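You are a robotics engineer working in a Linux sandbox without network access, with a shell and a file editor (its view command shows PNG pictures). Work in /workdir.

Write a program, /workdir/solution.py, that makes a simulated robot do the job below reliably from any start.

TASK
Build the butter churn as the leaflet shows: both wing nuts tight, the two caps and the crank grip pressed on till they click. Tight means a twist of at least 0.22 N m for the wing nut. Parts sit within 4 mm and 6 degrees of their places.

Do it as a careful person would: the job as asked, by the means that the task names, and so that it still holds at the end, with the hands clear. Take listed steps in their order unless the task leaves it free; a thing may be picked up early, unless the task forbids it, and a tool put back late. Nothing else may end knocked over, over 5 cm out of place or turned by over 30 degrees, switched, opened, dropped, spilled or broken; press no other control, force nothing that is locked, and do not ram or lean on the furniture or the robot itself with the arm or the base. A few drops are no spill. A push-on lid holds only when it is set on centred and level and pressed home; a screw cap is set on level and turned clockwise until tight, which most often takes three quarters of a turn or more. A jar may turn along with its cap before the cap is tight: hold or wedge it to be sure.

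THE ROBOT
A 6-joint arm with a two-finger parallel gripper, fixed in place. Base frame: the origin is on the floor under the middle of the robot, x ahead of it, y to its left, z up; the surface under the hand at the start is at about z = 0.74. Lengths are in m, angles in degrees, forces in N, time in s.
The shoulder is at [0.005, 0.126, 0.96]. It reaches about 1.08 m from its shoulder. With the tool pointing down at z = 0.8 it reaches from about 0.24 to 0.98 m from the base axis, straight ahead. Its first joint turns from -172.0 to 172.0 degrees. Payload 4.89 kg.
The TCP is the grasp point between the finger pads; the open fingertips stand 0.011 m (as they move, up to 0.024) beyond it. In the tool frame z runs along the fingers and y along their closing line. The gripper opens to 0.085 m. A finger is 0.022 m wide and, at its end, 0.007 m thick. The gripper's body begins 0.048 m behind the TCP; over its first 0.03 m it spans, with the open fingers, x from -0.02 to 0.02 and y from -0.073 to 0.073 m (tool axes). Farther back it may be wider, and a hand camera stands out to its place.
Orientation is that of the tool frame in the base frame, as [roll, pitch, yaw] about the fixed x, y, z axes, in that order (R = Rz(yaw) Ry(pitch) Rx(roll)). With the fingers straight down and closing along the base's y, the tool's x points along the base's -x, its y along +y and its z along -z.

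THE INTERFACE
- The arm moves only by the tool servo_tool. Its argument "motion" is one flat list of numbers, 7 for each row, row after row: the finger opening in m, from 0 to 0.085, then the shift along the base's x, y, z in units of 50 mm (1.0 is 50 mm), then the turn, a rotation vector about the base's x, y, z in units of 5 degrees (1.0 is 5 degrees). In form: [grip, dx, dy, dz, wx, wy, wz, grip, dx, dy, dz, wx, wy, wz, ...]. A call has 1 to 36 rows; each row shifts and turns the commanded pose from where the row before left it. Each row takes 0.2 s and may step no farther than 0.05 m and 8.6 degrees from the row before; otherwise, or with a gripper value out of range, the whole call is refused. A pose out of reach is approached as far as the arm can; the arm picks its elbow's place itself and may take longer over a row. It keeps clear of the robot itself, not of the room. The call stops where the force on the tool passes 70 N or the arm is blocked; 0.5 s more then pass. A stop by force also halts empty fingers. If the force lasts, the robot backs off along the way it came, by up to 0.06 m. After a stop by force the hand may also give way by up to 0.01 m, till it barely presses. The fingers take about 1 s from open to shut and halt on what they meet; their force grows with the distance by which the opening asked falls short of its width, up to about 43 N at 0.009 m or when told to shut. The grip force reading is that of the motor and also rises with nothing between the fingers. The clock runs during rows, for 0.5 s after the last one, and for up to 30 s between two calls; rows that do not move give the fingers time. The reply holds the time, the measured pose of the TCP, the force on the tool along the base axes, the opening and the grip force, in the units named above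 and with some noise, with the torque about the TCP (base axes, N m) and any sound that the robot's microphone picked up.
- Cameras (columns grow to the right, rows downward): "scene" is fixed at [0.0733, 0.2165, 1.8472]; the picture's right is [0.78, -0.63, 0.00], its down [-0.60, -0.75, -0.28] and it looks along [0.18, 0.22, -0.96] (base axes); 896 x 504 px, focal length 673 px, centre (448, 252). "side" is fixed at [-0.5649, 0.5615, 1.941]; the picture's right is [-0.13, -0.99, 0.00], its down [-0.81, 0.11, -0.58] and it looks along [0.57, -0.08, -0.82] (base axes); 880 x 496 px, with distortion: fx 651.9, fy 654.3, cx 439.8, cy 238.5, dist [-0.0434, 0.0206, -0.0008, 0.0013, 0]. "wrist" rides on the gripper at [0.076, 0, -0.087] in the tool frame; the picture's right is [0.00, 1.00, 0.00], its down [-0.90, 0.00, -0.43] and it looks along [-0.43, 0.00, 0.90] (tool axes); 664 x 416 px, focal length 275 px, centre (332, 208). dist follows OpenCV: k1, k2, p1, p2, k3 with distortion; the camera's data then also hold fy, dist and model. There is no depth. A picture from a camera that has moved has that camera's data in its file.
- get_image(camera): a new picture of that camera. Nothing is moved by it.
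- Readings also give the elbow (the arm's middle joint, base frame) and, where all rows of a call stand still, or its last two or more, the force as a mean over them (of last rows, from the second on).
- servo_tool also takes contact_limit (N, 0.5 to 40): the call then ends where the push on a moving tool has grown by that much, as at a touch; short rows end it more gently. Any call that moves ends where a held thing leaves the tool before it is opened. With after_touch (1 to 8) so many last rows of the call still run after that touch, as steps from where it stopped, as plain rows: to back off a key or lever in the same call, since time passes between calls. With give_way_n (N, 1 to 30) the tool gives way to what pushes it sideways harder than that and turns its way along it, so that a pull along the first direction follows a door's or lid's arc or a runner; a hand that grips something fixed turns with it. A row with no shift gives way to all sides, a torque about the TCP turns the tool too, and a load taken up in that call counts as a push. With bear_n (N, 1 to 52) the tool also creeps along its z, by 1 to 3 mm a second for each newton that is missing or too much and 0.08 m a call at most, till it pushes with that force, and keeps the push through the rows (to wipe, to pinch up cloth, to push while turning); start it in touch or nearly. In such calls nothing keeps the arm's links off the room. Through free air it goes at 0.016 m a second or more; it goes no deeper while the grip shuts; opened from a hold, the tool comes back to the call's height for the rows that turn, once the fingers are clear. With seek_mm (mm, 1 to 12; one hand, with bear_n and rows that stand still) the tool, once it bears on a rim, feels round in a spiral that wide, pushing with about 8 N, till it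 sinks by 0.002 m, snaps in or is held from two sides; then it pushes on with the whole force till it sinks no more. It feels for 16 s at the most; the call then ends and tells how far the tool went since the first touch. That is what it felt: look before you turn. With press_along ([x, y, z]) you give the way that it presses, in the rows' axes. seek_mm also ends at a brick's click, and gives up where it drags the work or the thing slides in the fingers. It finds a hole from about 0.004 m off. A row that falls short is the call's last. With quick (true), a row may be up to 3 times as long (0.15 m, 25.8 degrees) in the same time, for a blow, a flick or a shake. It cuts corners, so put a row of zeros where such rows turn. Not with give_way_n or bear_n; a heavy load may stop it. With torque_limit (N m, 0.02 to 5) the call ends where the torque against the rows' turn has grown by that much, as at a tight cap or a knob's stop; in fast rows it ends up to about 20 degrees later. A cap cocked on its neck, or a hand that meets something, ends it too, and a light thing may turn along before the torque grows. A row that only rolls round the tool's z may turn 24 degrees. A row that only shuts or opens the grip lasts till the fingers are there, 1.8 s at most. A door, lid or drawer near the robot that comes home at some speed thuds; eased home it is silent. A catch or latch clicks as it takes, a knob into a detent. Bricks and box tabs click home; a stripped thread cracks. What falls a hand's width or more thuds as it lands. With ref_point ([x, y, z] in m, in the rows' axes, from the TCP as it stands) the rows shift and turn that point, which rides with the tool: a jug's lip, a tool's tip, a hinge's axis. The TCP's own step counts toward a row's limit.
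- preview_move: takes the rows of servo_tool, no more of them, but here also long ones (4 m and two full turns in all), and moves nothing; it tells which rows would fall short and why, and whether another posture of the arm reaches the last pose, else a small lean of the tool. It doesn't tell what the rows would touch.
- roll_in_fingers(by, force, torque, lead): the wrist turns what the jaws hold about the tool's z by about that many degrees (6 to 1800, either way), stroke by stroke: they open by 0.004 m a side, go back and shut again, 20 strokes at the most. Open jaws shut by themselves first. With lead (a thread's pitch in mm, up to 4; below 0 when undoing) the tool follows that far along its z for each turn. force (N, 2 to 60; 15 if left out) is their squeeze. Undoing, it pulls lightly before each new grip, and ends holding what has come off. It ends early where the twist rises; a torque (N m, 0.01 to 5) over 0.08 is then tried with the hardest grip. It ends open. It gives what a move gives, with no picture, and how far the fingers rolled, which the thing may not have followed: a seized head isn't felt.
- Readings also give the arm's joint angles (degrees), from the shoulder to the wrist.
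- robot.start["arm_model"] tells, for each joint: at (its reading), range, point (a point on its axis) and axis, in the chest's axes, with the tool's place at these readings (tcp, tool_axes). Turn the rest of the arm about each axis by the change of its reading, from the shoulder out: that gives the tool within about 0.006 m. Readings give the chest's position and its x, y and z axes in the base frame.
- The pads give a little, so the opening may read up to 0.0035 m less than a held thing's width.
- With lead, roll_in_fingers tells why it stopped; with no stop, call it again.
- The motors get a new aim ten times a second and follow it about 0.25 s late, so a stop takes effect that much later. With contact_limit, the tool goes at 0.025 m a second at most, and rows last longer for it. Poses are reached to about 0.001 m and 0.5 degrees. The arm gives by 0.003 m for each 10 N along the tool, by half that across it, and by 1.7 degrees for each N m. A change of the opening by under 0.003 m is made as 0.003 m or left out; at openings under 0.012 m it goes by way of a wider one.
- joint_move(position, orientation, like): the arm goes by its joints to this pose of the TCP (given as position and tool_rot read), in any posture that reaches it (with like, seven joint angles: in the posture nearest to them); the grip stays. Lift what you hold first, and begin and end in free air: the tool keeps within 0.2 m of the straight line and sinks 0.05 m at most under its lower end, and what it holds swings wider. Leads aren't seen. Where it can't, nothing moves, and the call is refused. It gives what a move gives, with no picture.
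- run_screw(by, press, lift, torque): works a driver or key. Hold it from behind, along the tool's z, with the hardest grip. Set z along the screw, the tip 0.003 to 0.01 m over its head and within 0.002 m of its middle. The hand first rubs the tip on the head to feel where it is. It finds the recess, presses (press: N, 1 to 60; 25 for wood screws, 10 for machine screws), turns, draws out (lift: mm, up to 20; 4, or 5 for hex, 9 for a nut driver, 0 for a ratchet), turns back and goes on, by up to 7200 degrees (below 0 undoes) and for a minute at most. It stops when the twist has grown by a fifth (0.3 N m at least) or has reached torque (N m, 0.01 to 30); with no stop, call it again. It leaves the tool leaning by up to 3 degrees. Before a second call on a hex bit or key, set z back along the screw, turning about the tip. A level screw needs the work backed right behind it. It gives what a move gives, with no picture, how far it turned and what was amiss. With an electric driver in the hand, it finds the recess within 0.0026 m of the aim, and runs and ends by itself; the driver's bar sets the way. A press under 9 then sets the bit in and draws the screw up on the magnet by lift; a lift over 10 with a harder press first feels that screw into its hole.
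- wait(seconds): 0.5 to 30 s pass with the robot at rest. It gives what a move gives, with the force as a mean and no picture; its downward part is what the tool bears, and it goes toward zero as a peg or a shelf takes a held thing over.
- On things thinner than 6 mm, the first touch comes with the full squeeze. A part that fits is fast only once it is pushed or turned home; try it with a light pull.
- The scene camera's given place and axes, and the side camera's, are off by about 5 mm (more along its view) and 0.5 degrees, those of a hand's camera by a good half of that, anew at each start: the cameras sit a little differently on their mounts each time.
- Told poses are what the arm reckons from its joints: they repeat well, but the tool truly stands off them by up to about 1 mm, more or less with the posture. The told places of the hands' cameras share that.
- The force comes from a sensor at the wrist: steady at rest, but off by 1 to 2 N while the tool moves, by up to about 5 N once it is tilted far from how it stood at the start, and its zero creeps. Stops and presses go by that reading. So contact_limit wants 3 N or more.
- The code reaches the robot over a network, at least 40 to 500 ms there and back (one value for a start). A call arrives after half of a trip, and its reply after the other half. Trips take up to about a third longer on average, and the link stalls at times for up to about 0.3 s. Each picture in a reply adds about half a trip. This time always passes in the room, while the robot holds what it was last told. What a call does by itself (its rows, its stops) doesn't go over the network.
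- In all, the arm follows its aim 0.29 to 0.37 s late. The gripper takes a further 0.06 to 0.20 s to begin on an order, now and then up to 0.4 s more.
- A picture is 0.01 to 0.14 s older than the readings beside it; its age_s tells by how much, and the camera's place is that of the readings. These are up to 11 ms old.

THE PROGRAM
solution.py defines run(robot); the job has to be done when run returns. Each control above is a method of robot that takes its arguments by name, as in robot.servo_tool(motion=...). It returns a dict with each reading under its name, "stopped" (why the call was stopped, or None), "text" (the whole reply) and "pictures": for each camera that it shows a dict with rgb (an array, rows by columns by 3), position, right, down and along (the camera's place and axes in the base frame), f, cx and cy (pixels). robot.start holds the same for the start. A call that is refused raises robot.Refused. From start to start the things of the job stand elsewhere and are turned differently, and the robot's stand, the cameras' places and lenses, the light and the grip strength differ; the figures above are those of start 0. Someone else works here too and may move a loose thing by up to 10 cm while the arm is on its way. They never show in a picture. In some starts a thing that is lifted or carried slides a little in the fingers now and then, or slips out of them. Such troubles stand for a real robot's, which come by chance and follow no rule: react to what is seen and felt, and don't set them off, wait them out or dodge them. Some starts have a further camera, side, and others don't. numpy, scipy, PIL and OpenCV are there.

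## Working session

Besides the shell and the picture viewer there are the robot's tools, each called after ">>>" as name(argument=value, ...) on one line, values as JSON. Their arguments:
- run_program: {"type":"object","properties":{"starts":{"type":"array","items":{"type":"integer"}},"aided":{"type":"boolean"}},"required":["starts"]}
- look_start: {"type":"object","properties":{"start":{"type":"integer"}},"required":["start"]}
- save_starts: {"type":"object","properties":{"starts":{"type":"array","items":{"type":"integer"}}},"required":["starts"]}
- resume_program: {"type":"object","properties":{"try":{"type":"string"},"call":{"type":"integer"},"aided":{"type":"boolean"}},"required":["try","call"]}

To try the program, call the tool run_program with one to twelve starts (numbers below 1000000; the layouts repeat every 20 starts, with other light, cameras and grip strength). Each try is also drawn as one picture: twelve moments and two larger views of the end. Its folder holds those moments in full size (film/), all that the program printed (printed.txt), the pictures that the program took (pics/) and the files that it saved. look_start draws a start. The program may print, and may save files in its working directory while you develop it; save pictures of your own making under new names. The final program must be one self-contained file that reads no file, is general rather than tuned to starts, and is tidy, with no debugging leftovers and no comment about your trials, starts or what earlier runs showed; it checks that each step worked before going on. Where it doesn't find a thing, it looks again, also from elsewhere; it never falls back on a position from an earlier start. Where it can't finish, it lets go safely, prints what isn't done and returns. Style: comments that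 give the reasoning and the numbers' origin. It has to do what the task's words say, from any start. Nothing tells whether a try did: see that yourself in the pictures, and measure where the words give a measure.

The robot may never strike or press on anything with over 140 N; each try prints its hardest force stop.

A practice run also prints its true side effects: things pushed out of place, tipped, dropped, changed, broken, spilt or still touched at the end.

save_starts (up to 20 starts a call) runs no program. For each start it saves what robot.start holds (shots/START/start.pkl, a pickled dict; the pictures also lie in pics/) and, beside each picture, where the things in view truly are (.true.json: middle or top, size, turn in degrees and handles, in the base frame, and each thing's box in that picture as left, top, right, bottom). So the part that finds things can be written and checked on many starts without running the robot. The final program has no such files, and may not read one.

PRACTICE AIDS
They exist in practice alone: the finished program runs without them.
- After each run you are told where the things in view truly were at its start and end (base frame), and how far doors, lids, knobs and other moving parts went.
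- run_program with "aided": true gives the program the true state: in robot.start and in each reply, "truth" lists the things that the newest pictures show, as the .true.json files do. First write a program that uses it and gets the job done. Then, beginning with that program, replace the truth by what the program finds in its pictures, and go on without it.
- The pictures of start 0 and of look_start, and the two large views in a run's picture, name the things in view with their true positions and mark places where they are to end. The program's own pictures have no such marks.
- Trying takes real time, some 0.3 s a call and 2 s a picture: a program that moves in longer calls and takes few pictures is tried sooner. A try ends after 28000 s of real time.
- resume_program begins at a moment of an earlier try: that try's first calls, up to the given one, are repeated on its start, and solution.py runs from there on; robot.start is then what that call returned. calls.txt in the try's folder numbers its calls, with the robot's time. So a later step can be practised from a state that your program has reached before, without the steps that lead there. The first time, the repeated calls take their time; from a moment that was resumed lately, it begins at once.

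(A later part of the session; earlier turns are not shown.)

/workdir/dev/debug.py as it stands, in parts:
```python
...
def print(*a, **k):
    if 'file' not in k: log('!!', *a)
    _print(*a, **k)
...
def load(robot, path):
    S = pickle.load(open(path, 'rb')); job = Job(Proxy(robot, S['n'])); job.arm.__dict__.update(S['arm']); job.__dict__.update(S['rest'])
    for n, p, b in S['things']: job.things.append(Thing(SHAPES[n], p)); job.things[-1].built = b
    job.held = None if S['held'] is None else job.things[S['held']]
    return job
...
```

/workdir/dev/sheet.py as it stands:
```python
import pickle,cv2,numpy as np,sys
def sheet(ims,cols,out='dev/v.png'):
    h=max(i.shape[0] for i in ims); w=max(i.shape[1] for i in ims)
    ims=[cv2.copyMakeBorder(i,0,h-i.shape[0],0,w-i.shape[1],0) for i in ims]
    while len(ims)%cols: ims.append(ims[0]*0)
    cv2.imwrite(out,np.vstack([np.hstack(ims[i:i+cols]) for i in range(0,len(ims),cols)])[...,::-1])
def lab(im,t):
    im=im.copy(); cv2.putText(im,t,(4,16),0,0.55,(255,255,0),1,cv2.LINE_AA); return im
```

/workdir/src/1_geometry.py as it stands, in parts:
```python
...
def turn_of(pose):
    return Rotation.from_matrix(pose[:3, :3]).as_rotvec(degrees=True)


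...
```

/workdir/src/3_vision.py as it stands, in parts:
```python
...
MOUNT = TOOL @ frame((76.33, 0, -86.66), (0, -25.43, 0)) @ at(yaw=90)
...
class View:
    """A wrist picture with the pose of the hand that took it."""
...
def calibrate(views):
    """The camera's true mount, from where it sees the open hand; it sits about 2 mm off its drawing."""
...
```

```bash
cd /workdir && cat dev/debug.py dev/show.py dev/lib.py dev/ed.py dev/build.sh dev/x.py; ls runs/022_start1; for s in 1 3; do echo "--- $s"; grep "^==\|^!!\|short" runs/022_start$s/log.txt | head -60; done
```

```text
# ======================================================================= development hooks only
import pickle, os, time, traceback, sys
np.set_printoptions(precision=2, suppress=True, linewidth=170)
SHAPES = {s.name: s for s in [STAND, *KIT]}
LOG = open('log.txt', 'w'); CROPS = []; VIEWS = []
import builtins
def log(*a): builtins.print(*a, file=LOG, flush=True)
def six(T): return np.r_[T[:3, 3], turn_of(inv(level(T)) @ T)[:2], yaw_of(T)]
class Proxy:
    def __init__(s, r, n): s.r, s.n, s.start, s.Refused = r, n, r.start, r.Refused
    def __getattr__(s, name):
        def f(**k):
            s.n += 1; r = getattr(s.r, name)(**k)
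            lim = {a: b for a, b in k.items() if a != 'motion'}
            if name != 'get_image':
                extra = [l.replace('the force on the tool changed by as much as was asked; the commanded pose now lies on the row\'s line, as far along as the tool got', 'TOUCH') for l in r['text'].split('\n') if l.split(':')[0] not in KNOWN]
                m = [l for l in r['text'].split('\n') if l.startswith('mean force')]
                if lim or extra or r['stopped'] or VERBOSE: log(f'   #{s.n}', name[:5], lim, np.array(r['position']) * 1000, 'yaw', round(wrap(r['tool_rot'][2] + 180), 1), 'F', m[0][12:] if m else r['ft_force'], 'T', r['ft_torque'], 'w', round(r['gripper_width'] * 1000, 1), r['gripper_force'], extra or '')
            return r
        return f
KNOWN = {'stops so far', 'mean force', 'clock', 'position', 'tool_rot', 'ft_force', 'ft_torque', 'gripper_width', 'gripper_force', 'joint angles', 'elbow', "joints allow a turn about the tool's z of", 'chest position', 'chest axes'}
VERBOSE = False
def logged(inner):
    def f(shape, pose, views, spread, others=(), **k):
        out, share = inner(shape, pose, views, spread, others, **k)
        fr = sys._getframe(1); who = fr.f_code.co_name
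        if who == '<genexpr>': who = 'proud'
        if who == 'measure': who = fr.f_back.f_code.co_name
        if who not in ('identify', 'best', '<listcomp>'):
            pose = pose[0] if isinstance(pose, list) else pose
            v = views[-1]; ref = inv(v.hand) if who == 'check_hold' else np.eye(4); d = six(ref @ out) - six(ref @ pose); d[5] = wrap(d[5])
            log(f'  {len(CROPS)} {who} {shape.name} v{[getattr(x, "n", -1) for x in views]} {share:.2f}', six(ref @ out), 'd', d)
            CROPS.append((v.n, shape.name, out, [(o.shape.name, o.pose.copy()) for o in others], share, pose))
        return out, share
    return f
fit = logged(fit); best_fit = logged(best_fit)
_feel = Arm.feel
def feel(self, goal, limit):
    short = _feel(self, goal, limit); log(f'   short {sys._getframe(1).f_code.co_name} {short:.1f}', (self.pose - goal)[:2, 3]); return short
Arm.feel = feel
_print = builtins.print
def print(*a, **k):
    if 'file' not in k: log('!!', *a)
    _print(*a, **k)
_look = Arm.look
def look(self):
    r = self.robot; got = []
    class Tap:
        def get_image(s, **k): got.append(r.get_image(**k)); return got[0]
    self.robot = Tap()
    try: v = _look(self)
    finally: self.robot = r
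    v.n = len(VIEWS); VIEWS.append((got[0]['pictures']['wrist'], v.hand, v.opening)); return v
Arm.look = look
def save(job, tag):
    a = job.arm
    pickle.dump(dict(n=a.robot.n, things=[(t.shape.name, t.pose, t.built) for t in job.things], held=job.things.index(job.held) if job.held else None,
                     rest={k: v for k, v in job.__dict__.items() if k not in ('arm', 'things', 'held')}, arm={k: v for k, v in a.__dict__.items() if k != 'robot'}), open(f'state_{tag}.pkl', 'wb'))
    log(f'== {tag} call {a.robot.n} real {time.time() - T0:.0f} sim', a.text.split('\n')[0], 'clicks', a.clicks)
def load(robot, path):
    S = pickle.load(open(path, 'rb')); job = Job(Proxy(robot, S['n'])); job.arm.__dict__.update(S['arm']); job.__dict__.update(S['rest'])
    for n, p, b in S['things']: job.things.append(Thing(SHAPES[n], p)); job.things[-1].built = b
    job.held = None if S['held'] is None else job.things[S['held']]
    return job
T0 = time.time()
def finish(job):
    pickle.dump((VIEWS, CROPS, job.arm.mount), open('views.pkl', 'wb'))

_carry = Job.carry_out
def carry(self, step):
    save(self, str(STEPS.index(step))); log('#####', step.shape.name); _carry(self, step)
Job.carry_out = carry
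JOBS = []
_init = Job.__init__
def init(self, robot): _init(self, robot); JOBS.append(self)
Job.__init__ = init
_run = run
def guarded(f):
    try: f()
    except Exception: traceback.print_exc(file=LOG); builtins.print(traceback.format_exc()[-300:])
    save(JOBS[-1], 'end'); finish(JOBS[-1])
def run(robot): guarded(lambda: _run(Proxy(robot, 0)))
def resume(robot, folder, first, last=17):
    job = load(robot, f'/workdir/runs/{folder}/state_{first}.pkl')
    def f():
        for step in STEPS[first:last]: job.carry_out(step)
        job.withdraw()
    guarded(f)
"""show.py RUN a-b|a,b,c [size] : crops of logged fits;  show.py RUN v1,v2 : whole views"""
from lib import *
SH={s.name:s for s in [STAND,*KIT]}
run=glob.glob(f'/workdir/runs/{sys.argv[1]}*')[0]; V,C,mount=pickle.load(open(run+'/views.pkl','rb'))
view=lambda n:View(V[n][0],V[n][1],mount,V[n][2])
if __name__=='__main__':
    ims=[]; size=int(sys.argv[3]) if len(sys.argv)>3 else 260
    for a in sys.argv[2].split(','):
        if a[0]=='v': ims.append(lab(V[int(a[1:])][0]['rgb'],a)); continue
        for i in range(int(a.split('-')[0]),min(int(a.split('-')[-1])+1,len(C))):
            n,name,pose,oth,share,_=C[i]; ims.append(crop(view(n),[(SH[name],pose,[Thing(SH[k],p) for k,p in oth])],size,text=f'{i} {share:.2f}'))
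    sheet(ims,max(1,min(len(ims),1330//max(i.shape[1] for i in ims))),'/workdir/dev/v.png')
import sys,glob,pickle,time,json; sys.path.insert(0,'/workdir/dev')
for _f in sorted(glob.glob('/workdir/src/[0-9]_*.py')): exec(compile(open(_f).read(),_f,'exec'))
from sheet import sheet,lab
from tab import truth
np.set_printoptions(precision=2,suppress=True,linewidth=170)
def handpose(c,r):
    T=np.eye(4); T[:3,:3]=Rotation.from_matrix(np.array([c['right'],c['down'],c['along']]).T@MOUNT[:3,:3].T).as_matrix(); T[:3,3]=np.array(r['position'])*1000; return T
def survey(s):
    pics=pickle.load(open(f'/workdir/runs/010_start{s}/pics.pkl','rb'))[0]
    vs=[View(c,handpose(c,r),MOUNT,85) for c,r,_ in pics]
    m,e=calibrate(vs)
    return [View(c,handpose(c,r),m,85) for c,r,_ in pics]
def crop(v,items,size=300,pad=8,gamma=.7,text=''):
    """items: list of (shape,pose,others)"""
    uv=[v.project(visible_edges(sh,p,v,o)[0]) for sh,p,o in items]
    a=np.vstack(uv) if sum(map(len,uv)) else np.array([[0,0],[663,415.]])
    lo=np.clip(a.min(0)-pad,0,[640,400]).astype(int); hi=np.clip(a.max(0)+pad,lo+10,[664,416]).astype(int); s=size/max(hi-lo)
    im=cv2.resize((255*(np.clip(v.image[lo[1]:hi[1],lo[0]:hi[0]],0,255)/255)**gamma).astype(np.uint8),None,fx=s,fy=s,interpolation=cv2.INTER_CUBIC)
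    for k,u in enumerate(uv):
        for q in (u-lo+.5)*s-.5: cv2.circle(im,(int(q[0]*16),int(q[1]*16)),10,[(0,255,255),(255,0,255),(255,255,0)][k%3],-1,cv2.LINE_AA,4)
    return lab(im,text)
KIND={'churn stand':STAND,'rubber seat':SEAT,'churn pot':POT,'square shaft':SHAFT,'wooden dasher':DASHER,'wooden spacer':SPACER,'splash lid':LID,'churn bridge':BRIDGE,'flanged bush':BUSH,'small gear':GEAR,'thrust washer':WASHER,'crank wheel':WHEEL,'wing nut':NUT,'shaft cap':SHAFT_CAP}
def true_poses(s):
    out=[]
    for t in truth(s%20):
        sh=KIND[t['name']]; T=at(t['centre'][0]*1000,t['centre'][1]*1000,t['foot_top_z'][0]*1000,t['yaw'])
        if sh is BRIDGE: T=T@at(0,25.3)
        if sh is WHEEL: out+=[(AXLE_CAP,T@at(-30.6,119.3),0),(GRIP,T@at(27.4,119.4),0)]
        out.append((sh,T,t['tilt']))
    return out
def sub(f,a,b,n=1):
    p='/workdir/src/'+f if '/' not in f else f
    import glob; p=glob.glob(p+'*')[0]; s=open(p).read(); assert s.count(a)>=1,(f,a); assert n==0 or s.count(a)==n,(f,a,s.count(a)); open(p,'w').write(s.replace(a,b))
def between(f,a,b,new):
    import glob; p=glob.glob('/workdir/src/'+f+'*')[0]; s=open(p).read(); i=s.index(a); j=s.index(b,i+1) if b else len(s); open(p,'w').write(s[:i]+new+s[j:])
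#!/bin/sh
# build.sh [x.py]: solution.py from src/, with the dev hooks and a driver appended when one is named
cd /workdir; if [ -n "$1" ]; then cat src/[0-9]_*.py dev/debug.py "$1" > solution.py; else cat src/[0-9]_*.py > solution.py; fi; python3 -m py_compile solution.py
def run(robot):
    for t in robot.start['truth'] + robot.get_image(camera='scene')['truth']:
        if 'leaflet' in t['name'] or 'tray' in t['name'] or 'cap' in t['name'] or 'grip' in t['name']: builtins.print({k: v for k, v in t.items() if k != 'box'})
calls.txt
film
film.png
log.txt
pics
printed.txt
solution.py
state_0.pkl
state_1.pkl
state_end.pkl
views.pkl
--- 1
== 0 call 21 real 157 sim clock: 47.1 clicks 0
   short pick 0.0 [ 0.05 -0.19]
   short lower 3.7 [ 0.45 -0.02]
   short lower -0.2 [-0.55 -0.42]
!! The rubber seat is not seen on its seat.
== 1 call 44 real 212 sim clock: 129.8 clicks 0
   short pick 0.3 [-0.02  0.33]
   short lower 14.0 [ 0.02 -0.54]
   short lower 13.1 [-0.08  0.06]
   short lower 12.7 [-0.28 -0.14]
!! The pot: it won't go onto its seat.
   short lower 13.7 [ 0.06 -0.1 ]
   short lower 13.3 [ 0.76 -0.3 ]
   short lower 13.1 [-0.24 -1.  ]
!! The pot: it won't go onto its seat.
   short lower 13.3 [ 0.03 -0.04]
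   short lower 12.5 [ 0.62 -0.24]
   short lower 12.8 [ 0.03 -0.64]
!! The pot: it won't go onto its seat.
   short lower 13.7 [0.1  0.14]
   short lower 13.2 [0.4  0.04]
   short lower 13.1 [0.2  0.04]
!! The pot: it won't go onto its seat.
   short lower 13.6 [0.3 0.1]
   short lower 13.3 [0.2 0.3]
   short lower 12.9 [-0.1 -0.2]
!! The pot: it won't go onto its seat.
!! Given up: it won't go onto its seat. Not built in: pot, shaft, dasher, spacer, dasher, splash lid, bridge, thrust washer, flanged bush, wing nut, wing nut, small gear, crank wheel, black cap, yellow cap, crank grip.
   short withdraw 0.8 [0.52 0.15]
== end call 129 real 474 sim clock: 334.1 clicks 0
--- 3
== 0 call 21 real 155 sim clock: 45.2 clicks 0
   short pick -0.1 [0.   0.04]
   short lower 0.3 [ 0.  -0.4]
!! The rubber seat is not seen on its seat.
== 1 call 41 real 203 sim clock: 120.8 clicks 0
   short pick 0.2 [-0.26 -0.07]
   short lower 0.2 [ 0.33 -0.3 ]
== 2 call 62 real 246 sim clock: 168.0 clicks 0
   short pick 0.4 [ 0.02 -0.01]
   short lower 0.7 [-0.09 -0.46]
== 3 call 85 real 292 sim clock: 221.6 clicks 0
   short pick 0.1 [ 0.33 -0.22]
   short lower 20.3 [ 0.01 -0.16]
   short lower 19.9 [1.01 0.24]
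   short lower 19.6 [0.21 0.14]
!! The dasher: it won't go onto its seat.
   short lower 19.5 [ 0.16 -0.02]
   short lower 19.5 [0.56 0.48]
   short lower 19.4 [0.36 0.48]
!! The dasher: it won't go onto its seat.
   short lower 19.7 [-0.3  -0.59]
   short lower 19.7 [-0.1  -0.39]
   short lower 19.7 [0.   0.11]
!! The dasher: it won't go onto its seat.
   short lower 19.5 [-0.4 -0.1]
   short lower 19.5 [-0.1  0. ]
   short lower 19.5 [-0.1  0.1]
!! The dasher: it won't go onto its seat.
   short lower 19.6 [-0.25  0.32]
   short lower 19.6 [ 0.05 -0.18]
   short lower 19.5 [-0.05 -0.18]
!! The dasher: it won't go onto its seat.
!! Given up: it won't go onto its seat. Not built in: dasher, spacer, dasher, splash lid, bridge, thrust washer, flanged bush, wing nut, wing nut, small gear, crank wheel, black cap, yellow cap, crank grip.
   short withdraw 0.9 [ 0.31 -0.32]
== end call 169 real 546 sim clock: 403.8 clicks 0
```

View /workdir/start0/pics/000_scene.png

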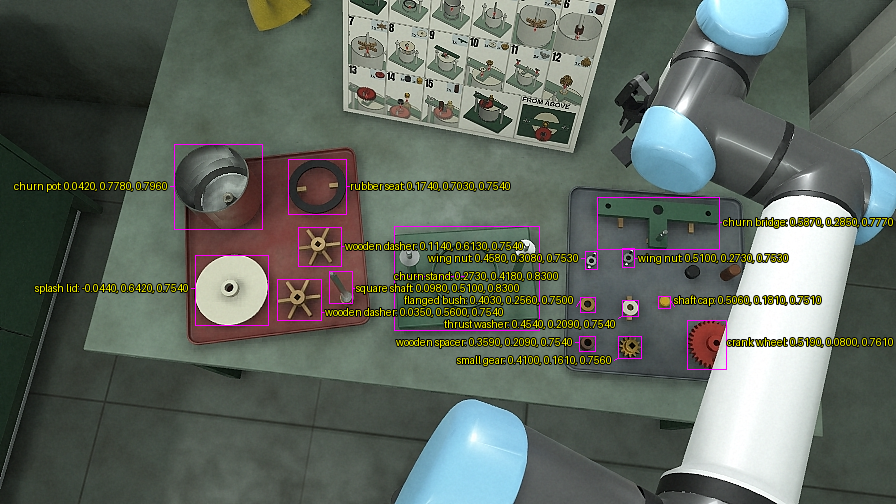

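```bash
cd /workdir; sed -n 1,32p runs/022_start1/log.txt | cut -c1-230; echo; sed -n 1,75p runs/022_start3/log.txt | cut -c1-200
```

```text
== 0 call 21 real 157 sim clock: 47.1 clicks 0
##### rubber seat
  0 find rubber seat v[10] 0.70 [245.17 655.68 752.8    0.    -0.    -0.  ] d [ 4.25 -0.43  1.02  0.   -0.   -0.  ]
  1 pick rubber seat v[11] 0.59 [247.35 656.95 754.32   0.     0.    -0.  ] d [2.19 1.27 1.52 0.   0.   0.  ]
  2 pick rubber seat v[10, 11] 0.50 [245.2  655.74 753.61   0.    -0.    -0.  ] d [ 0.03  0.06  0.81 -0.   -0.   -0.  ]
   #27 servo {'contact_limit': 6} [282.4 634.1 779. ] yaw 60.2 F [-0.6, -0.3, 0.2] T [0.04, -0.09, 0.0] w 30.8 0.1 
   short pick 0.0 [ 0.05 -0.19]
  3 check_hold rubber seat v[12] 0.49 [  1.33  42.7  -26.7    3.67  -1.71 -60.3 ] d [ 1.21 -0.2   0.31  3.71 -1.84  0.  ]
  4 check_hold rubber seat v[12] 0.54 [  1.42  42.91 -26.86   4.57  -2.49 -60.3 ] d [ 1.3   0.01  0.16  4.6  -2.63  0.  ]
  5 check_hold rubber seat v[13] 0.57 [  1.48  42.79 -26.82   4.49  -2.11 -60.3 ] d [ 0.15  0.09 -0.12  0.82 -0.4   0.  ]
  6 check_hold rubber seat v[13] 0.58 [  1.5   42.83 -26.88   4.68  -2.2  -60.3 ] d [ 0.17  0.13 -0.18  1.01 -0.49  0.  ]
  7 line_up stand v[13] 0.35 [336.84 442.15 741.02  -0.    -0.   -45.07] d [ 1.    4.02 -0.2   0.   -0.   -1.67]
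  8 check_hold rubber seat v[14] 0.52 [  1.52  42.94 -27.01   3.95  -2.72 -60.26] d [ 0.04  0.15 -0.19 -0.55 -0.62  0.03]
  9 check_hold rubber seat v[14] 0.52 [  1.42  42.84 -26.79   3.75  -2.89 -60.25] d [-0.06  0.05  0.03 -0.75 -0.79  0.04]
  10 line_up stand v[14] 0.21 [337.63 441.79 741.01  -0.    -0.   -45.07] d [ 0.78 -0.36 -0.01 -0.    0.    0.  ]
   #37 servo {'contact_limit': 5} [331.4 399.1 805.3] yaw -9.7 F [0.4, -0.7, -0.3] T [0.02, 0.01, -0.03] w 13.6 19.2 ['stopped in row 5: TOUCH']
   short lower 3.7 [ 0.45 -0.02]
   #38 servo {} [330.4 398.8 803.1] yaw -9.8 F [-0.3, -0.6, -0.5] T [0.07, -0.04, 0.0] w 2.4 0.0 ['stopped in row 8: the held thing left the tool; the commanded pose is now the measured one']
   #39 servo {'contact_limit': 5} [330.4 398.7 801.4] yaw -9.8 F [-0.1, -0.2, -0.3] T [0.02, 0.0, -0.01] w 5.2 0.0 
   short lower -0.2 [-0.55 -0.42]
  11 confirm rubber seat v[15, 16] 0.27 [335.75 440.5  766.3    0.44  -0.12 -70.07] d [-1.88 -1.3   1.29  0.44 -0.12 -0.  ]
  12 proud rubber seat v[15, 16] 0.34 [337.08 440.55 771.56   0.37  -0.54 -70.07] d [-0.54 -1.25  1.55  0.37 -0.54  0.  ]
  13 proud rubber seat v[15, 16] 0.34 [336.45 441.03 775.18   0.1   -0.09 -70.07] d [-1.17 -0.76  0.17  0.1  -0.09 -0.  ]
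!! The rubber seat is not seen on its seat.
== 1 call 44 real 212 sim clock: 129.8 clicks 0
##### pot
  14 find pot v[17] 0.51 [144.45 686.29 747.94  -0.     0.     0.  ] d [ 17.97 -69.28   0.53   0.    -0.     0.  ]
  15 pick pot v[18] 0.44 [145.02 687.07 746.3   -0.     0.     0.  ] d [ 0.57  0.79 -1.64 -0.    0.   -0.  ]
  16 pick pot v[17, 18] 0.44 [144.94 686.8  746.41  -0.     0.     0.  ] d [ 0.5   0.51 -1.53 -0.    0.   -0.  ]
   #50 servo {'contact_limit': 6} [199.5 672.5 845.5] yaw 74.8 F [-0.4, -0.5, 0.1] T [0.06, -0.06, -0.01] w 20.0 0.0 
   short pick 0.3 [-0.02  0.33]
  17 check_hold pot v[19] 0.68 [ -2.27  57.03 -99.02  -0.68   0.59 -74.7 ] d [-1.67  0.53  0.27 -0.75  0.71  0.  ]

== 0 call 21 real 155 sim clock: 45.2 clicks 0
##### rubber seat
  0 find rubber seat v[10] 0.73 [397.11 726.47 751.28  -0.    -0.    -0.  ] d [-0.34 -0.12 -0.2  -0.   -0.   -0.  ]
  1 pick rubber seat v[11] 0.64 [396.83 726.6  751.27  -0.    -0.     0.  ] d [-0.27  0.13 -0.01 -0.   -0.    0.  ]
  2 pick rubber seat v[10, 11] 0.69 [396.94 726.51 751.35  -0.    -0.     0.  ] d [-0.16  0.04  0.06 -0.   -0.    0.  ]
   #27 servo {'contact_limit': 6} [434.1 705.1 776.6] yaw 59.9 F [0.1, 0.5, 0.5] T [-0.08, 0.03, 0.04] w 31.0 0.1 
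   short pick -0.1 [0.   0.04]
  3 check_hold rubber seat v[12] 0.63 [  0.17  42.56 -25.16   0.49  -0.1  -59.9 ] d [ 0.32 -0.34  0.22  0.35 -0.14  0.  ]
  4 check_hold rubber seat v[12] 0.62 [  0.17  42.56 -25.13   0.51  -0.16 -59.9 ] d [ 0.32 -0.34  0.25  0.37 -0.2   0.  ]
  5 check_hold rubber seat v[13] 0.62 [  0.2   42.5  -24.98   0.65   0.09 -59.9 ] d [ 0.03 -0.06  0.18  0.16  0.2  -0.  ]
  6 check_hold rubber seat v[13] 0.62 [  0.2   42.49 -24.98   0.65   0.11 -59.9 ] d [ 0.03 -0.07  0.18  0.17  0.21 -0.  ]
  7 line_up stand v[13] 0.65 [474.25 486.13 739.95  -0.    -0.   -48.94] d [-0.07 -0.08  0.38  0.   -0.   -0.01]
  8 check_hold rubber seat v[14] 0.60 [  0.13  42.47 -25.11   0.     0.18 -59.9 ] d [-0.07 -0.03 -0.13 -0.65  0.09 -0.  ]
  9 check_hold rubber seat v[14] 0.61 [  0.09  42.44 -25.07  -0.09   0.22 -59.9 ] d [-0.11 -0.06 -0.09 -0.74  0.12 -0.  ]
  10 line_up stand v[14] 0.54 [473.72 485.55 739.93  -0.    -0.   -49.07] d [-0.54 -0.58 -0.02  0.    0.   -0.13]
   #36 servo {'contact_limit': 5} [463.2 444.1 800.8] yaw -14.3 F [0.4, 0.3, 0.1] T [-0.08, 0.06, 0.01] w 15.5 32.1 
   short lower 0.3 [ 0.  -0.4]
  11 confirm rubber seat v[15, 16] 0.50 [473.43 483.6  768.85   2.39  -1.87 -74.2 ] d [-0.29 -1.95  4.92  2.39 -1.87 -0.  ]
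  12 proud rubber seat v[15, 16] 0.55 [473.   483.43 771.28   1.62  -1.8  -74.2 ] d [-0.71 -2.13  2.35  1.62 -1.8  -0.  ]
  13 proud rubber seat v[15, 16] 0.55 [472.62 483.44 773.16   0.87  -1.24 -74.2 ] d [-1.1  -2.11 -0.77  0.87 -1.24 -0.  ]
!! The rubber seat is not seen on its seat.
== 1 call 41 real 203 sim clock: 120.8 clicks 0
##### pot
  14 find pot v[17] 0.70 [254.6  824.43 744.27   0.    -0.     0.  ] d [-0.13 -0.51  0.4   0.   -0.   -0.  ]
  15 pick pot v[18] 0.57 [254.42 824.22 744.56   0.    -0.    -0.  ] d [-0.18 -0.21  0.29  0.   -0.   -0.  ]
  16 pick pot v[17, 18] 0.62 [254.53 824.42 744.4    0.    -0.    -0.  ] d [-0.07 -0.01  0.13  0.   -0.   -0.  ]
   #47 servo {'contact_limit': 6} [303.2 796.1 843.4] yaw 60.0 F [-0.1, 0.5, 0.3] T [-0.1, 0.0, 0.01] w 20.5 0.0 
   short pick 0.2 [-0.26 -0.07]
  17 check_hold pot v[19] 0.62 [  0.16  56.12 -99.63   0.19  -0.33 -59.9 ] d [ 0.32 -0.38 -0.63  0.14 -0.42  0.  ]
  18 check_hold pot v[19] 0.62 [  0.17  56.14 -99.64   0.2   -0.33 -59.9 ] d [ 0.33 -0.36 -0.64  0.15 -0.41  0.  ]
  19 check_hold pot v[20] 0.70 [  0.04  55.88 -99.71   0.03  -0.4  -59.9 ] d [-0.12 -0.25 -0.08 -0.16 -0.07  0.  ]
  20 check_hold pot v[20] 0.70 [  0.04  55.87 -99.71   0.03  -0.41 -59.9 ] d [-0.12 -0.25 -0.08 -0.16 -0.08  0.  ]
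  21 line_up stand v[20] 0.69 [474.39 485.61 740.01  -0.    -0.   -48.87] d [ 0.67  0.06  0.08  0.   -0.    0.19]
  22 check_hold pot v[21] 0.71 [  0.06  55.89 -99.76   0.04  -0.41 -59.9 ] d [ 0.02  0.02 -0.05  0.   -0.01 -0.  ]
  23 check_hold pot v[21] 0.71 [  0.06  55.89 -99.76   0.04  -0.41 -59.9 ] d [ 0.02  0.02 -0.05  0.   -0.01 -0.  ]
  24 line_up stand v[21] 0.52 [473.88 485.37 740.01  -0.    -0.   -48.88] d [-0.51 -0.24 -0.01  0.   -0.   -0.01]
   #57 servo {'contact_limit': 5} [460.9 430.2 868.6] yaw -14.2 F [0.0, 1.3, -1.8] T [-0.1, 0.06, 0.03] w 3.6 33.1 
   short lower 0.2 [ 0.33 -0.3 ]
  25 confirm pot v[22, 23] 0.68 [474.66 485.35 768.69   0.4   -0.15 -74.1 ] d [ 0.78 -0.02 -0.32  0.4  -0.15  0.  ]
  26 proud pot v[22, 23] 0.70 [474.53 485.33 769.03   0.32  -0.14 -74.1 ] d [ 0.65 -0.04 -4.97  0.32 -0.14 -0.  ]
  27 proud pot v[22, 23] 0.72 [474.44 485.34 769.37   0.26  -0.11 -74.1 ] d [ 0.56 -0.02 -9.64  0.26 -0.11 -0.  ]
== 2 call 62 real 246 sim clock: 168.0 clicks 0
##### shaft
  28 find shaft v[24] 0.73 [281.49 553.65 743.95  -0.    -0.    46.2 ] d [-0.47  0.13 -0.05  0.   -0.    0.17]
  29 pick shaft v[25] 0.70 [281.42 554.03 743.95  -0.    -0.    48.77] d [-0.07  0.38 -0.   -0.   -0.    2.57]
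  30 pick shaft v[24, 25] 0.70 [281.48 553.71 743.95  -0.    -0.    48.31] d [-0.01  0.06  0.    0.   -0.    2.11]
   #68 servo {'contact_limit': 6} [281.5 553.7 896.2] yaw 93.2 F [-0.2, 0.3, 0.4] T [-0.04, -0.03, 0.02] w 24.1 0.2 
   short pick 0.4 [ 0.02 -0.01]
  31 check_hold shaft v[26] 0.76 [   0.18    0.17 -152.24    0.08    0.03  -44.29] d [ 0.18  0.17  0.11  0.01 -0.04  0.59]
  32 check_hold shaft v[26] 0.76 [   0.08    0.17 -152.13    0.08    0.02  -44.14] d [ 0.07  0.17  0.22  0.01 -0.05  0.75]
  33 check_hold shaft v[27] 0.72 [   0.21   -0.01 -152.14    0.04   -0.04  -44.36] d [ 0.03 -0.19  0.1  -0.04 -0.07 -0.07]
  34 check_hold shaft v[27] 0.73 [   0.05   -0.04 -151.53    0.15   -0.16  -44.63] d [-0.13 -0.21  0.71  0.07 -0.19 -0.34]
  35 line_up pot v[27] 0.61 [475.17 485.07 768.81  -0.    -0.   -74.1 ] d [ 0.51 -0.28 -0.2  -0.   -0.   -0.  ]
  36 check_hold shaft v[28] 0.75 [   0.17    0.05 -152.11    0.06   -0.02  -44.29] d [-0.04  0.06  0.03  0.02  0.02  0.08]
  37 check_hold shaft v[28] 0.75 [   0.1     0.06 -151.77    0.13   -0.09  -44.26] d [-0.1   0.08  0.37  0.09 -0.05  0.1 ]
  38 line_up pot v[28] 0.56 [474.47 485.23 768.82   0.    -0.   -74.1 ] d [-0.69  0.15  0.01  0.   -0.   -0.  ]
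   #80 servo {'contact_limit': 5} [474.4 484.8 925.1] yaw -4.6 F [-0.3, 0.0, 2.0] T [-0.01, -0.04, 0.03] w 7.9 36.6 
   short lower 0.7 [-0.09 -0.46]
  39 confirm shaft v[29, 30] 0.40 [474.58 484.25 772.35   0.34  -0.42 -50.37] d [ 0.11 -0.98  0.03  0.34 -0.42 -1.48]
  40 proud shaft v[29, 30] 0.42 [473.3  484.2  777.3   -0.03  -0.14 -46.02] d [-1.18 -1.03 -0.01 -0.03 -0.14  2.87]
  41 proud shaft v[29, 30] 0.39 [472.25 484.18 782.07  -0.19   0.06 -47.06] d [-2.23 -1.05 -0.25 -0.19  0.06  1.83]
== 3 call 85 real 292 sim clock: 221.6 clicks 0
##### dasher
  42 find dasher v[31] 0.83 [319.53 651.53 742.69  -0.    -0.   136.51] d [-0.05 -0.06 -0.23 -0.   -0.   -0.04]
  43 pick dasher v[32] 0.57 [319.08 651.67 742.86   0.    -0.   136.45] d [-0.45  0.13  0.17  0.   -0.   -0.06]
  44 pick dasher v[31, 32] 0.68 [319.37 651.62 742.8    0.    -0.   136.45] d [-0.16  0.08  0.1   0.   -0.   -0.06]
   #91 servo {'contact_limit': 6} [319.7 651.4 779.6] yaw 68.9 F [0.4, 0.5, 0.3] T [-0.1, 0.08, 0.02] w 38.9 0.1 
   short pick 0.1 [ 0.33 -0.22]
  45 check_hold dasher v[33] 0.56 [  0.02   0.36 -36.29   0.2   -0.31  66.7 ] d [-0.    0.36  0.61  0.07 -0.25 -0.85]
  46 check_hold dasher v[33] 0.56 [ -0.88   0.41 -35.18   0.63  -0.26  66.65] d [-0.89  0.41  1.73  0.5  -0.21 -0.9 ]
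  47 check_hold dasher v[34] 0.55 [  0.3    0.12 -36.66   0.39  -0.01  67.77] d [ 0.29 -0.24 -0.37  0.19  0.3   1.07]
  48 check_hold dasher v[34] 0.55 [  0.67   0.1  -37.17   0.32   0.    67.78] d [ 0.65 -0.26 -0.88  0.12  0.31  1.08]
  49 line_up shaft v[34] 0.43 [474.53 484.29 772.32   0.21   0.16 -64.64] d [ -0.05   0.04  -0.     0.21   0.16 -14.28]
  50 check_hold dasher v[35] 0.55 [ -0.19   0.74 -36.35   1.69  -1.06  68.5 ] d [-0.49  0.62  0.3   1.3  -1.05  0.73]
  51 check_hold dasher v[35] 0.58 [ -0.71   0.81 -35.79   2.1   -1.17  68.45] d [-1.01  0.69  0.87  1.71 -1.16  0.68]
```

```bash
cd /workdir && sed -n 75,110p runs/022_start3/log.txt | cut -c1-200; cd dev; python3 show.py 022_start1 v13,v14,v15,v16; cp v.png v1.png; python3 show.py 022_start1 7,10 660
```

```text
  51 check_hold dasher v[35] 0.58 [ -0.71   0.81 -35.79   2.1   -1.17  68.45] d [-1.01  0.69  0.87  1.71 -1.16  0.68]
  52 line_up shaft v[35] 0.66 [474.52 484.31 772.32   0.22  -0.34 -64.49] d [-0.01  0.02  0.    0.   -0.5   0.15]
   #100 servo {'contact_limit': 5} [472.9 484.6 981.9] yaw 47.0 F [0.3, 0.2, 0.5] T [-0.04, 0.06, 0.03] w 22.0 31.2 ['stopped in row 5: TOUCH']
   short lower 20.3 [ 0.01 -0.16]
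   #102 servo {'contact_limit': 5} [473.9 485.  981.5] yaw 47.1 F [0.2, 0.5, -0.3] T [-0.08, 0.04, 0.01] w 22.0 30.8 ['stopped in row 3: TOUCH']
   short lower 19.9 [1.01 0.24]
   #104 servo {'contact_limit': 5} [473.1 484.9 981.2] yaw 46.8 F [0.0, 0.1, 0.4] T [-0.03, 0.01, 0.02] w 22.0 30.5 ['stopped in row 3: TOUCH']
   short lower 19.6 [0.21 0.14]
!! The dasher: it won't go onto its seat.
  53 check_hold dasher v[36] 0.54 [ -0.21   0.31 -36.36   2.73  -0.08  67.9 ] d [-0.02 -0.43 -0.01  1.04  0.98 -0.59]
  54 check_hold dasher v[36] 0.55 [ -0.28   0.22 -36.4    2.95   0.57  67.85] d [-0.09 -0.52 -0.05  1.25  1.64 -0.64]
  55 line_up shaft v[36] 0.47 [474.44 484.37 772.32   0.43   0.24 -79.53] d [ -0.08   0.06  -0.     0.22   0.57 -15.04]
  56 check_hold dasher v[37] 0.54 [ -0.17   0.91 -36.01   2.21  -1.25  68.32] d [ 0.04  0.6   0.35 -0.52 -1.17  0.42]
  57 check_hold dasher v[37] 0.59 [ -0.05  -0.09 -36.     0.99   1.    65.86] d [ 0.16 -0.4   0.36 -1.74  1.08 -2.04]
  58 line_up shaft v[37] 0.54 [474.44 484.36 772.32   0.22   1.17 -79.51] d [-0.   -0.   -0.   -0.21  0.93  0.03]
   #119 servo {'contact_limit': 5} [473.7 480.6 980.8] yaw 32.5 F [0.0, 0.4, 0.4] T [-0.07, 0.0, 0.04] w 22.0 30.8 ['stopped in row 5: TOUCH']
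   short lower 19.5 [ 0.16 -0.02]
   #121 servo {'contact_limit': 5} [474.1 481.1 980.8] yaw 32.3 F [0.1, 0.6, 0.4] T [-0.09, 0.02, 0.01] w 22.0 31.0 ['stopped in row 3: TOUCH']
   short lower 19.5 [0.56 0.48]
   #123 servo {'contact_limit': 5} [473.9 481.1 980.7] yaw 32.3 F [0.3, 0.4, 0.5] T [-0.07, 0.04, 0.01] w 22.0 30.8 ['stopped in row 3: TOUCH']
   short lower 19.4 [0.36 0.48]
!! The dasher: it won't go onto its seat.
  59 check_hold dasher v[38] 0.52 [  0.16   0.23 -35.91   0.7   -0.48  67.79] d [ 0.33 -0.68  0.09 -1.51  0.77 -0.53]
  60 check_hold dasher v[38] 0.52 [  0.25   0.17 -35.88   0.29  -0.44  67.76] d [ 0.43 -0.73  0.13 -1.92  0.81 -0.57]
  61 line_up shaft v[38] 0.39 [474.36 484.41 772.32   0.64   0.68 -64.74] d [-0.08  0.04  0.    0.43 -0.49 14.77]
  62 check_hold dasher v[39] 0.54 [ -0.23   0.69 -35.56   1.34  -1.11  68.47] d [-0.39  0.46  0.36  0.65 -0.63  0.68]
  63 check_hold dasher v[39] 0.55 [ -0.81   0.75 -34.93   1.83  -1.18  68.42] d [-0.97  0.53  0.98  1.13 -0.7   0.63]
  64 line_up shaft v[39] 0.56 [474.35 484.42 772.32   0.61   0.2  -64.61] d [-0.01  0.01  0.   -0.04 -0.47  0.12]
   #133 servo {'contact_limit': 5} [472.3 482.5 980.6] yaw 47.0 F [0.1, 0.5, 0.6] T [-0.08, 0.04, 0.02] w 22.0 30.7 ['stopped in row 5: TOUCH']
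   short lower 19.7 [-0.3  -0.59]
   #135 servo {'contact_limit': 5} [472.5 482.7 980.6] yaw 46.9 F [0.3, 0.4, 0.7] T [-0.06, 0.05, 0.0] w 22.0 30.8 ['stopped in row 3: TOUCH']
   short lower 19.7 [-0.1  -0.39]
   #137 servo {'contact_limit': 5} [472.6 483.2 980.6] yaw 46.9 F [0.1, 0.1, 0.6] T [-0.04, 0.03, 0.0] w 22.0 31.0 ['stopped in row 3: TOUCH']
   short lower 19.7 [0.   0.11]
!! The dasher: it won't go onto its seat.
  65 check_hold dasher v[40] 0.51 [  0.1    0.15 -35.79   0.47  -0.29  67.8 ] d [ 0.33 -0.54 -0.23 -0.88  0.82 -0.67]
```

View /workdir/dev/v1.png

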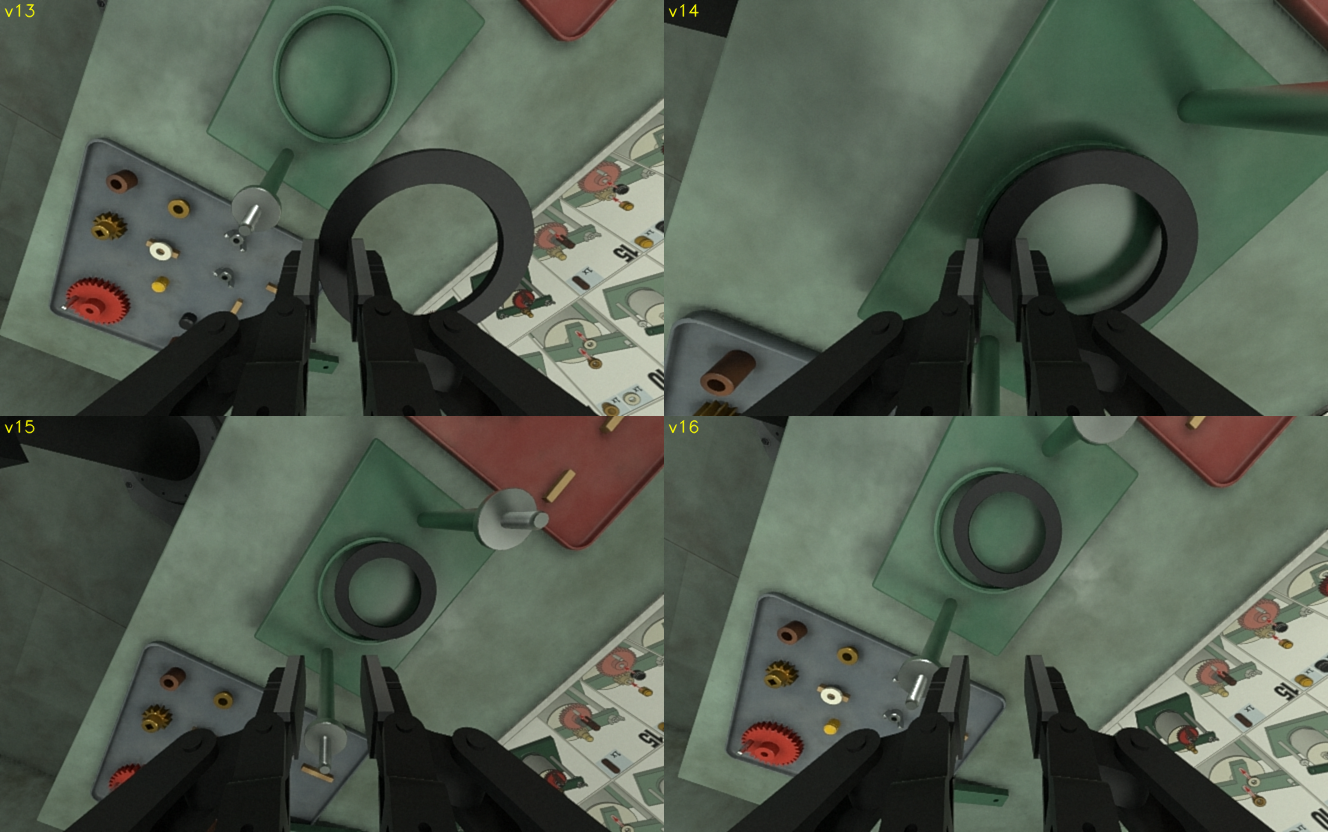

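View /workdir/dev/v.png

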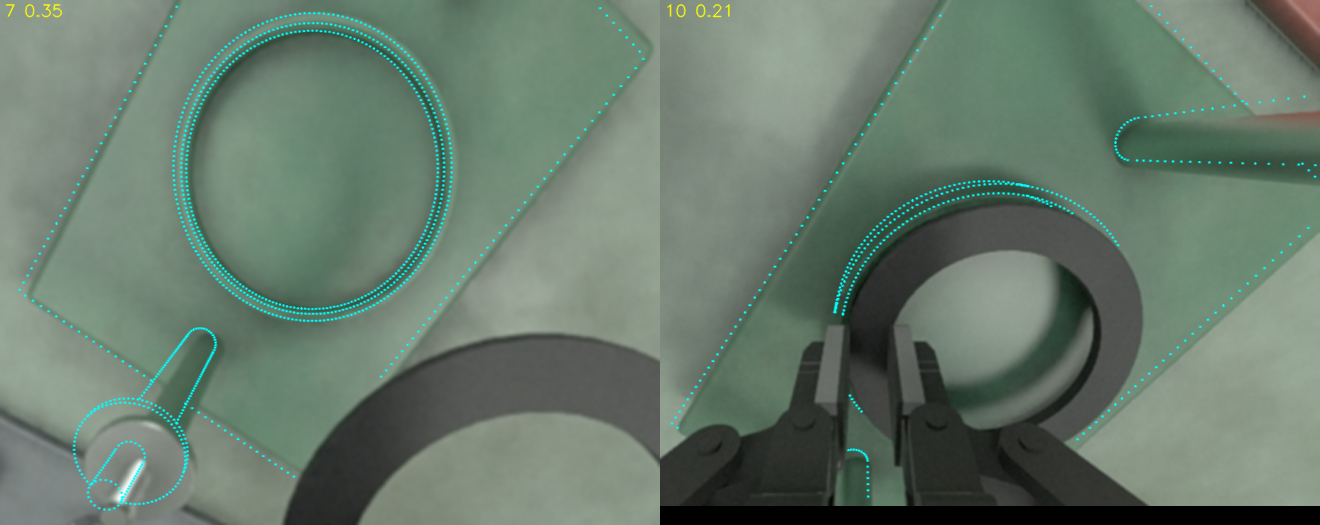

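```bash
cd /workdir/dev && cat > t.py <<'E'
from lib import *
for s in (1,2,3,7):
    V,C,mount=pickle.load(open(f'/workdir/runs/022_start{s}/views.pkl','rb'))
    print(s,{k:v for k,v in V[0][0].items() if k not in('rgb','position','right','down','along')},V[0][0]['rgb'].shape)
    d=inv(MOUNT)@mount; print('   ',d[:3,3],turn_of(d))
    vs=[View(V[n][0],V[n][1],MOUNT,85) for n in range(10)]
    m,e=calibrate(vs); d=inv(MOUNT)@m; print('   ',d[:3,3],turn_of(d),e)
import glob
for f in sorted(glob.glob('/workdir/shots/*/start.pkl'),key=lambda f:int(f.split('/')[-2])):
    p=pickle.load(open(f,'rb'))['pictures']['wrist']; print(f.split('/')[-2],p['rgb'].shape,{k:v for k,v in p.items() if k not in('rgb','position','right','down','along')})
E
python3 t.py
```

```text
1 {'f': 275.4, 'cx': 332.0, 'cy': 208.0, 'age_s': 0.039} (416, 664, 3)
    [-2.2   2.4   3.98] [1.3  0.94 0.33]
    [-2.2   2.4   3.98] [1.3  0.94 0.33] 0.7764327848399458
2 {'f': 275.4, 'cx': 332.0, 'cy': 208.0, 'age_s': 0.106} (416, 664, 3)
    [-0.62 -0.44  2.21] [-0.17 -0.05 -0.11]
    [-0.62 -0.44  2.21] [-0.17 -0.05 -0.11] 0.0738395159482423
3 {'f': 275.4, 'cx': 332.0, 'cy': 208.0, 'age_s': 0.034} (416, 664, 3)
    [-0.57 -2.69  0.05] [ 0.01  0.1  -0.15]
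    [-0.57 -2.69  0.05] [ 0.01  0.1  -0.15] 0.08933904401125636
7 {'f': 275.4, 'cx': 332.0, 'cy': 208.0, 'age_s': 0.043} (416, 664, 3)
    [-4.56 -0.01 -3.13] [-0.15 -0.18  0.32]
    [-4.56 -0.01 -3.13] [-0.15 -0.18  0.32] 0.06390260500323369
0 (416, 664, 3) {'f': 275.4, 'cx': 332.0, 'cy': 208.0, 'age_s': 0.04}
1 (416, 664, 3) {'f': 275.4, 'cx': 332.0, 'cy': 208.0, 'age_s': 0.016}
2 (416, 664, 3) {'f': 275.4, 'cx': 332.0, 'cy': 208.0, 'age_s': 0.085}
3 (416, 664, 3) {'f': 275.4, 'cx': 332.0, 'cy': 208.0, 'age_s': 0.025}
4 (416, 664, 3) {'f': 275.4, 'cx': 332.0, 'cy': 208.0, 'age_s': 0.084}
5 (416, 664, 3) {'f': 275.4, 'cx': 332.0, 'cy': 208.0, 'age_s': 0.04}
6 (416, 664, 3) {'f': 275.4, 'cx': 332.0, 'cy': 208.0, 'age_s': 0.024}
7 (416, 664, 3) {'f': 275.4, 'cx': 332.0, 'cy': 208.0, 'age_s': 0.035}
8 (416, 664, 3) {'f': 275.4, 'cx': 332.0, 'cy': 208.0, 'age_s': 0.043}
9 (416, 664, 3) {'f': 275.4, 'cx': 332.0, 'cy': 208.0, 'age_s': 0.071}
10 (416, 664, 3) {'f': 275.4, 'cx': 332.0, 'cy': 208.0, 'age_s': 0.05}
11 (416, 664, 3) {'f': 275.4, 'cx': 332.0, 'cy': 208.0, 'age_s': 0.027}
12 (416, 664, 3) {'f': 275.4, 'cx': 332.0, 'cy': 208.0, 'age_s': 0.047}
13 (416, 664, 3) {'f': 275.4, 'cx': 332.0, 'cy': 208.0, 'age_s': 0.034}
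14 (416, 664, 3) {'f': 275.4, 'cx': 332.0, 'cy': 208.0, 'age_s': 0.027}
15 (416, 664, 3) {'f': 275.4, 'cx': 332.0, 'cy': 208.0, 'age_s': 0.114}
16 (416, 664, 3) {'f': 275.4, 'cx': 332.0, 'cy': 208.0, 'age_s': 0.036}
17 (416, 664, 3) {'f': 275.4, 'cx': 332.0, 'cy': 208.0, 'age_s': 0.069}
18 (416, 664, 3) {'f': 275.4, 'cx': 332.0, 'cy': 208.0, 'age_s': 0.042}
19 (416, 664, 3) {'f': 275.4, 'cx': 332.0, 'cy': 208.0, 'age_s': 0.036}
20 (416, 664, 3) {'f': 275.4, 'cx': 332.0, 'cy': 208.0, 'age_s': 0.067}
21 (416, 664, 3) {'f': 275.4, 'cx': 332.0, 'cy': 208.0, 'age_s': 0.025}
22 (416, 664, 3) {'f': 275.4, 'cx': 332.0, 'cy': 208.0, 'age_s': 0.038}
23 (416, 664, 3) {'f': 275.4, 'cx': 332.0, 'cy': 208.0, 'age_s': 0.037}
24 (416, 664, 3) {'f': 275.4, 'cx': 332.0, 'cy': 208.0, 'age_s': 0.023}
25 (416, 664, 3) {'f': 275.4, 'cx': 332.0, 'cy': 208.0, 'age_s': 0.021}
26 (416, 664, 3) {'f': 275.4, 'cx': 332.0, 'cy': 208.0, 'age_s': 0.048}
27 (416, 664, 3) {'f': 275.4, 'cx': 332.0, 'cy': 208.0, 'age_s': 0.05}
28 (416, 664, 3) {'f': 275.4, 'cx': 332.0, 'cy': 208.0, 'age_s': 0.023}
29 (416, 664, 3) {'f': 275.4, 'cx': 332.0, 'cy': 208.0, 'age_s': 0.049}
30 (416, 664, 3) {'f': 275.4, 'cx': 332.0, 'cy': 208.0, 'age_s': 0.034}
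31 (416, 664, 3) {'f': 275.4, 'cx': 332.0, 'cy': 208.0, 'age_s': 0.04}
32 (416, 664, 3) {'f': 275.4, 'cx': 332.0, 'cy': 208.0, 'age_s': 0.133}
33 (416, 664, 3) {'f': 275.4, 'cx': 332.0, 'cy': 208.0, 'age_s': 0.024}
34 (416, 664, 3) {'f': 275.4, 'cx': 332.0, 'cy': 208.0, 'age_s': 0.037}
35 (416, 664, 3) {'f': 275.4, 'cx': 332.0, 'cy': 208.0, 'age_s': 0.036}
36 (416, 664, 3) {'f': 275.4, 'cx': 332.0, 'cy': 208.0, 'age_s': 0.02}
37 (416, 664, 3) {'f': 275.4, 'cx': 332.0, 'cy': 208.0, 'age_s': 0.041}
38 (416, 664, 3) {'f': 275.4, 'cx': 332.0, 'cy': 208.0, 'age_s': 0.024}
39 (416, 664, 3) {'f': 275.4, 'cx': 332.0, 'cy': 208.0, 'age_s': 0.055}
40 (416, 664, 3) {'f': 275.4, 'cx': 332.0, 'cy': 208.0, 'age_s': 0.024}
41 (416, 664, 3) {'f': 275.4, 'cx': 332.0, 'cy': 208.0, 'age_s': 0.05}
42 (416, 664, 3) {'f': 275.4, 'cx': 332.0, 'cy': 208.0, 'age_s': 0.055}
43 (416, 664, 3) {'f': 275.4, 'cx': 332.0, 'cy': 208.0, 'age_s': 0.033}
44 (416, 664, 3) {'f': 275.4, 'cx': 332.0, 'cy': 208.0, 'age_s': 0.053}
45 (416, 664, 3) {'f': 275.4, 'cx': 332.0, 'cy': 208.0, 'age_s': 0.024}
46 (416, 664, 3) {'f': 275.4, 'cx': 332.0, 'cy': 208.0, 'age_s': 0.09}
47 (416, 664, 3) {'f': 275.4, 'cx': 332.0, 'cy': 208.0, 'age_s': 0.03}
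48 (416, 664, 3) {'f': 275.4, 'cx': 332.0, 'cy': 208.0, 'age_s': 0.047}
49 (416, 664, 3) {'f': 275.4, 'cx': 332.0, 'cy': 208.0, 'age_s': 0.031}
50 (416, 664, 3) {'f': 275.4, 'cx': 332.0, 'cy': 208.0, 'age_s': 0.022}
51 (416, 664, 3) {'f': 275.4, 'cx': 332.0, 'cy': 208.0, 'age_s': 0.047}
52 (416, 664, 3) {'f': 275.4, 'cx': 332.0, 'cy': 208.0, 'age_s': 0.05}
53 (416, 664, 3) {'f': 275.4, 'cx': 332.0, 'cy': 208.0, 'age_s': 0.102}
54 (416, 664, 3) {'f': 275.4, 'cx': 332.0, 'cy': 208.0, 'age_s': 0.09}
55 (416, 664, 3) {'f': 275.4, 'cx': 332.0, 'cy': 208.0, 'age_s': 0.121}
56 (416, 664, 3) {'f': 275.4, 'cx': 332.0, 'cy': 208.0, 'age_s': 0.091}
57 (416, 664, 3) {'f': 275.4, 'cx': 332.0, 'cy': 208.0, 'age_s': 0.03}
58 (416, 664, 3) {'f': 275.4, 'cx': 332.0, 'cy': 208.0, 'age_s': 0.101}
59 (416, 664, 3) {'f': 275.4, 'cx': 332.0, 'cy': 208.0, 'age_s': 0.04}
```

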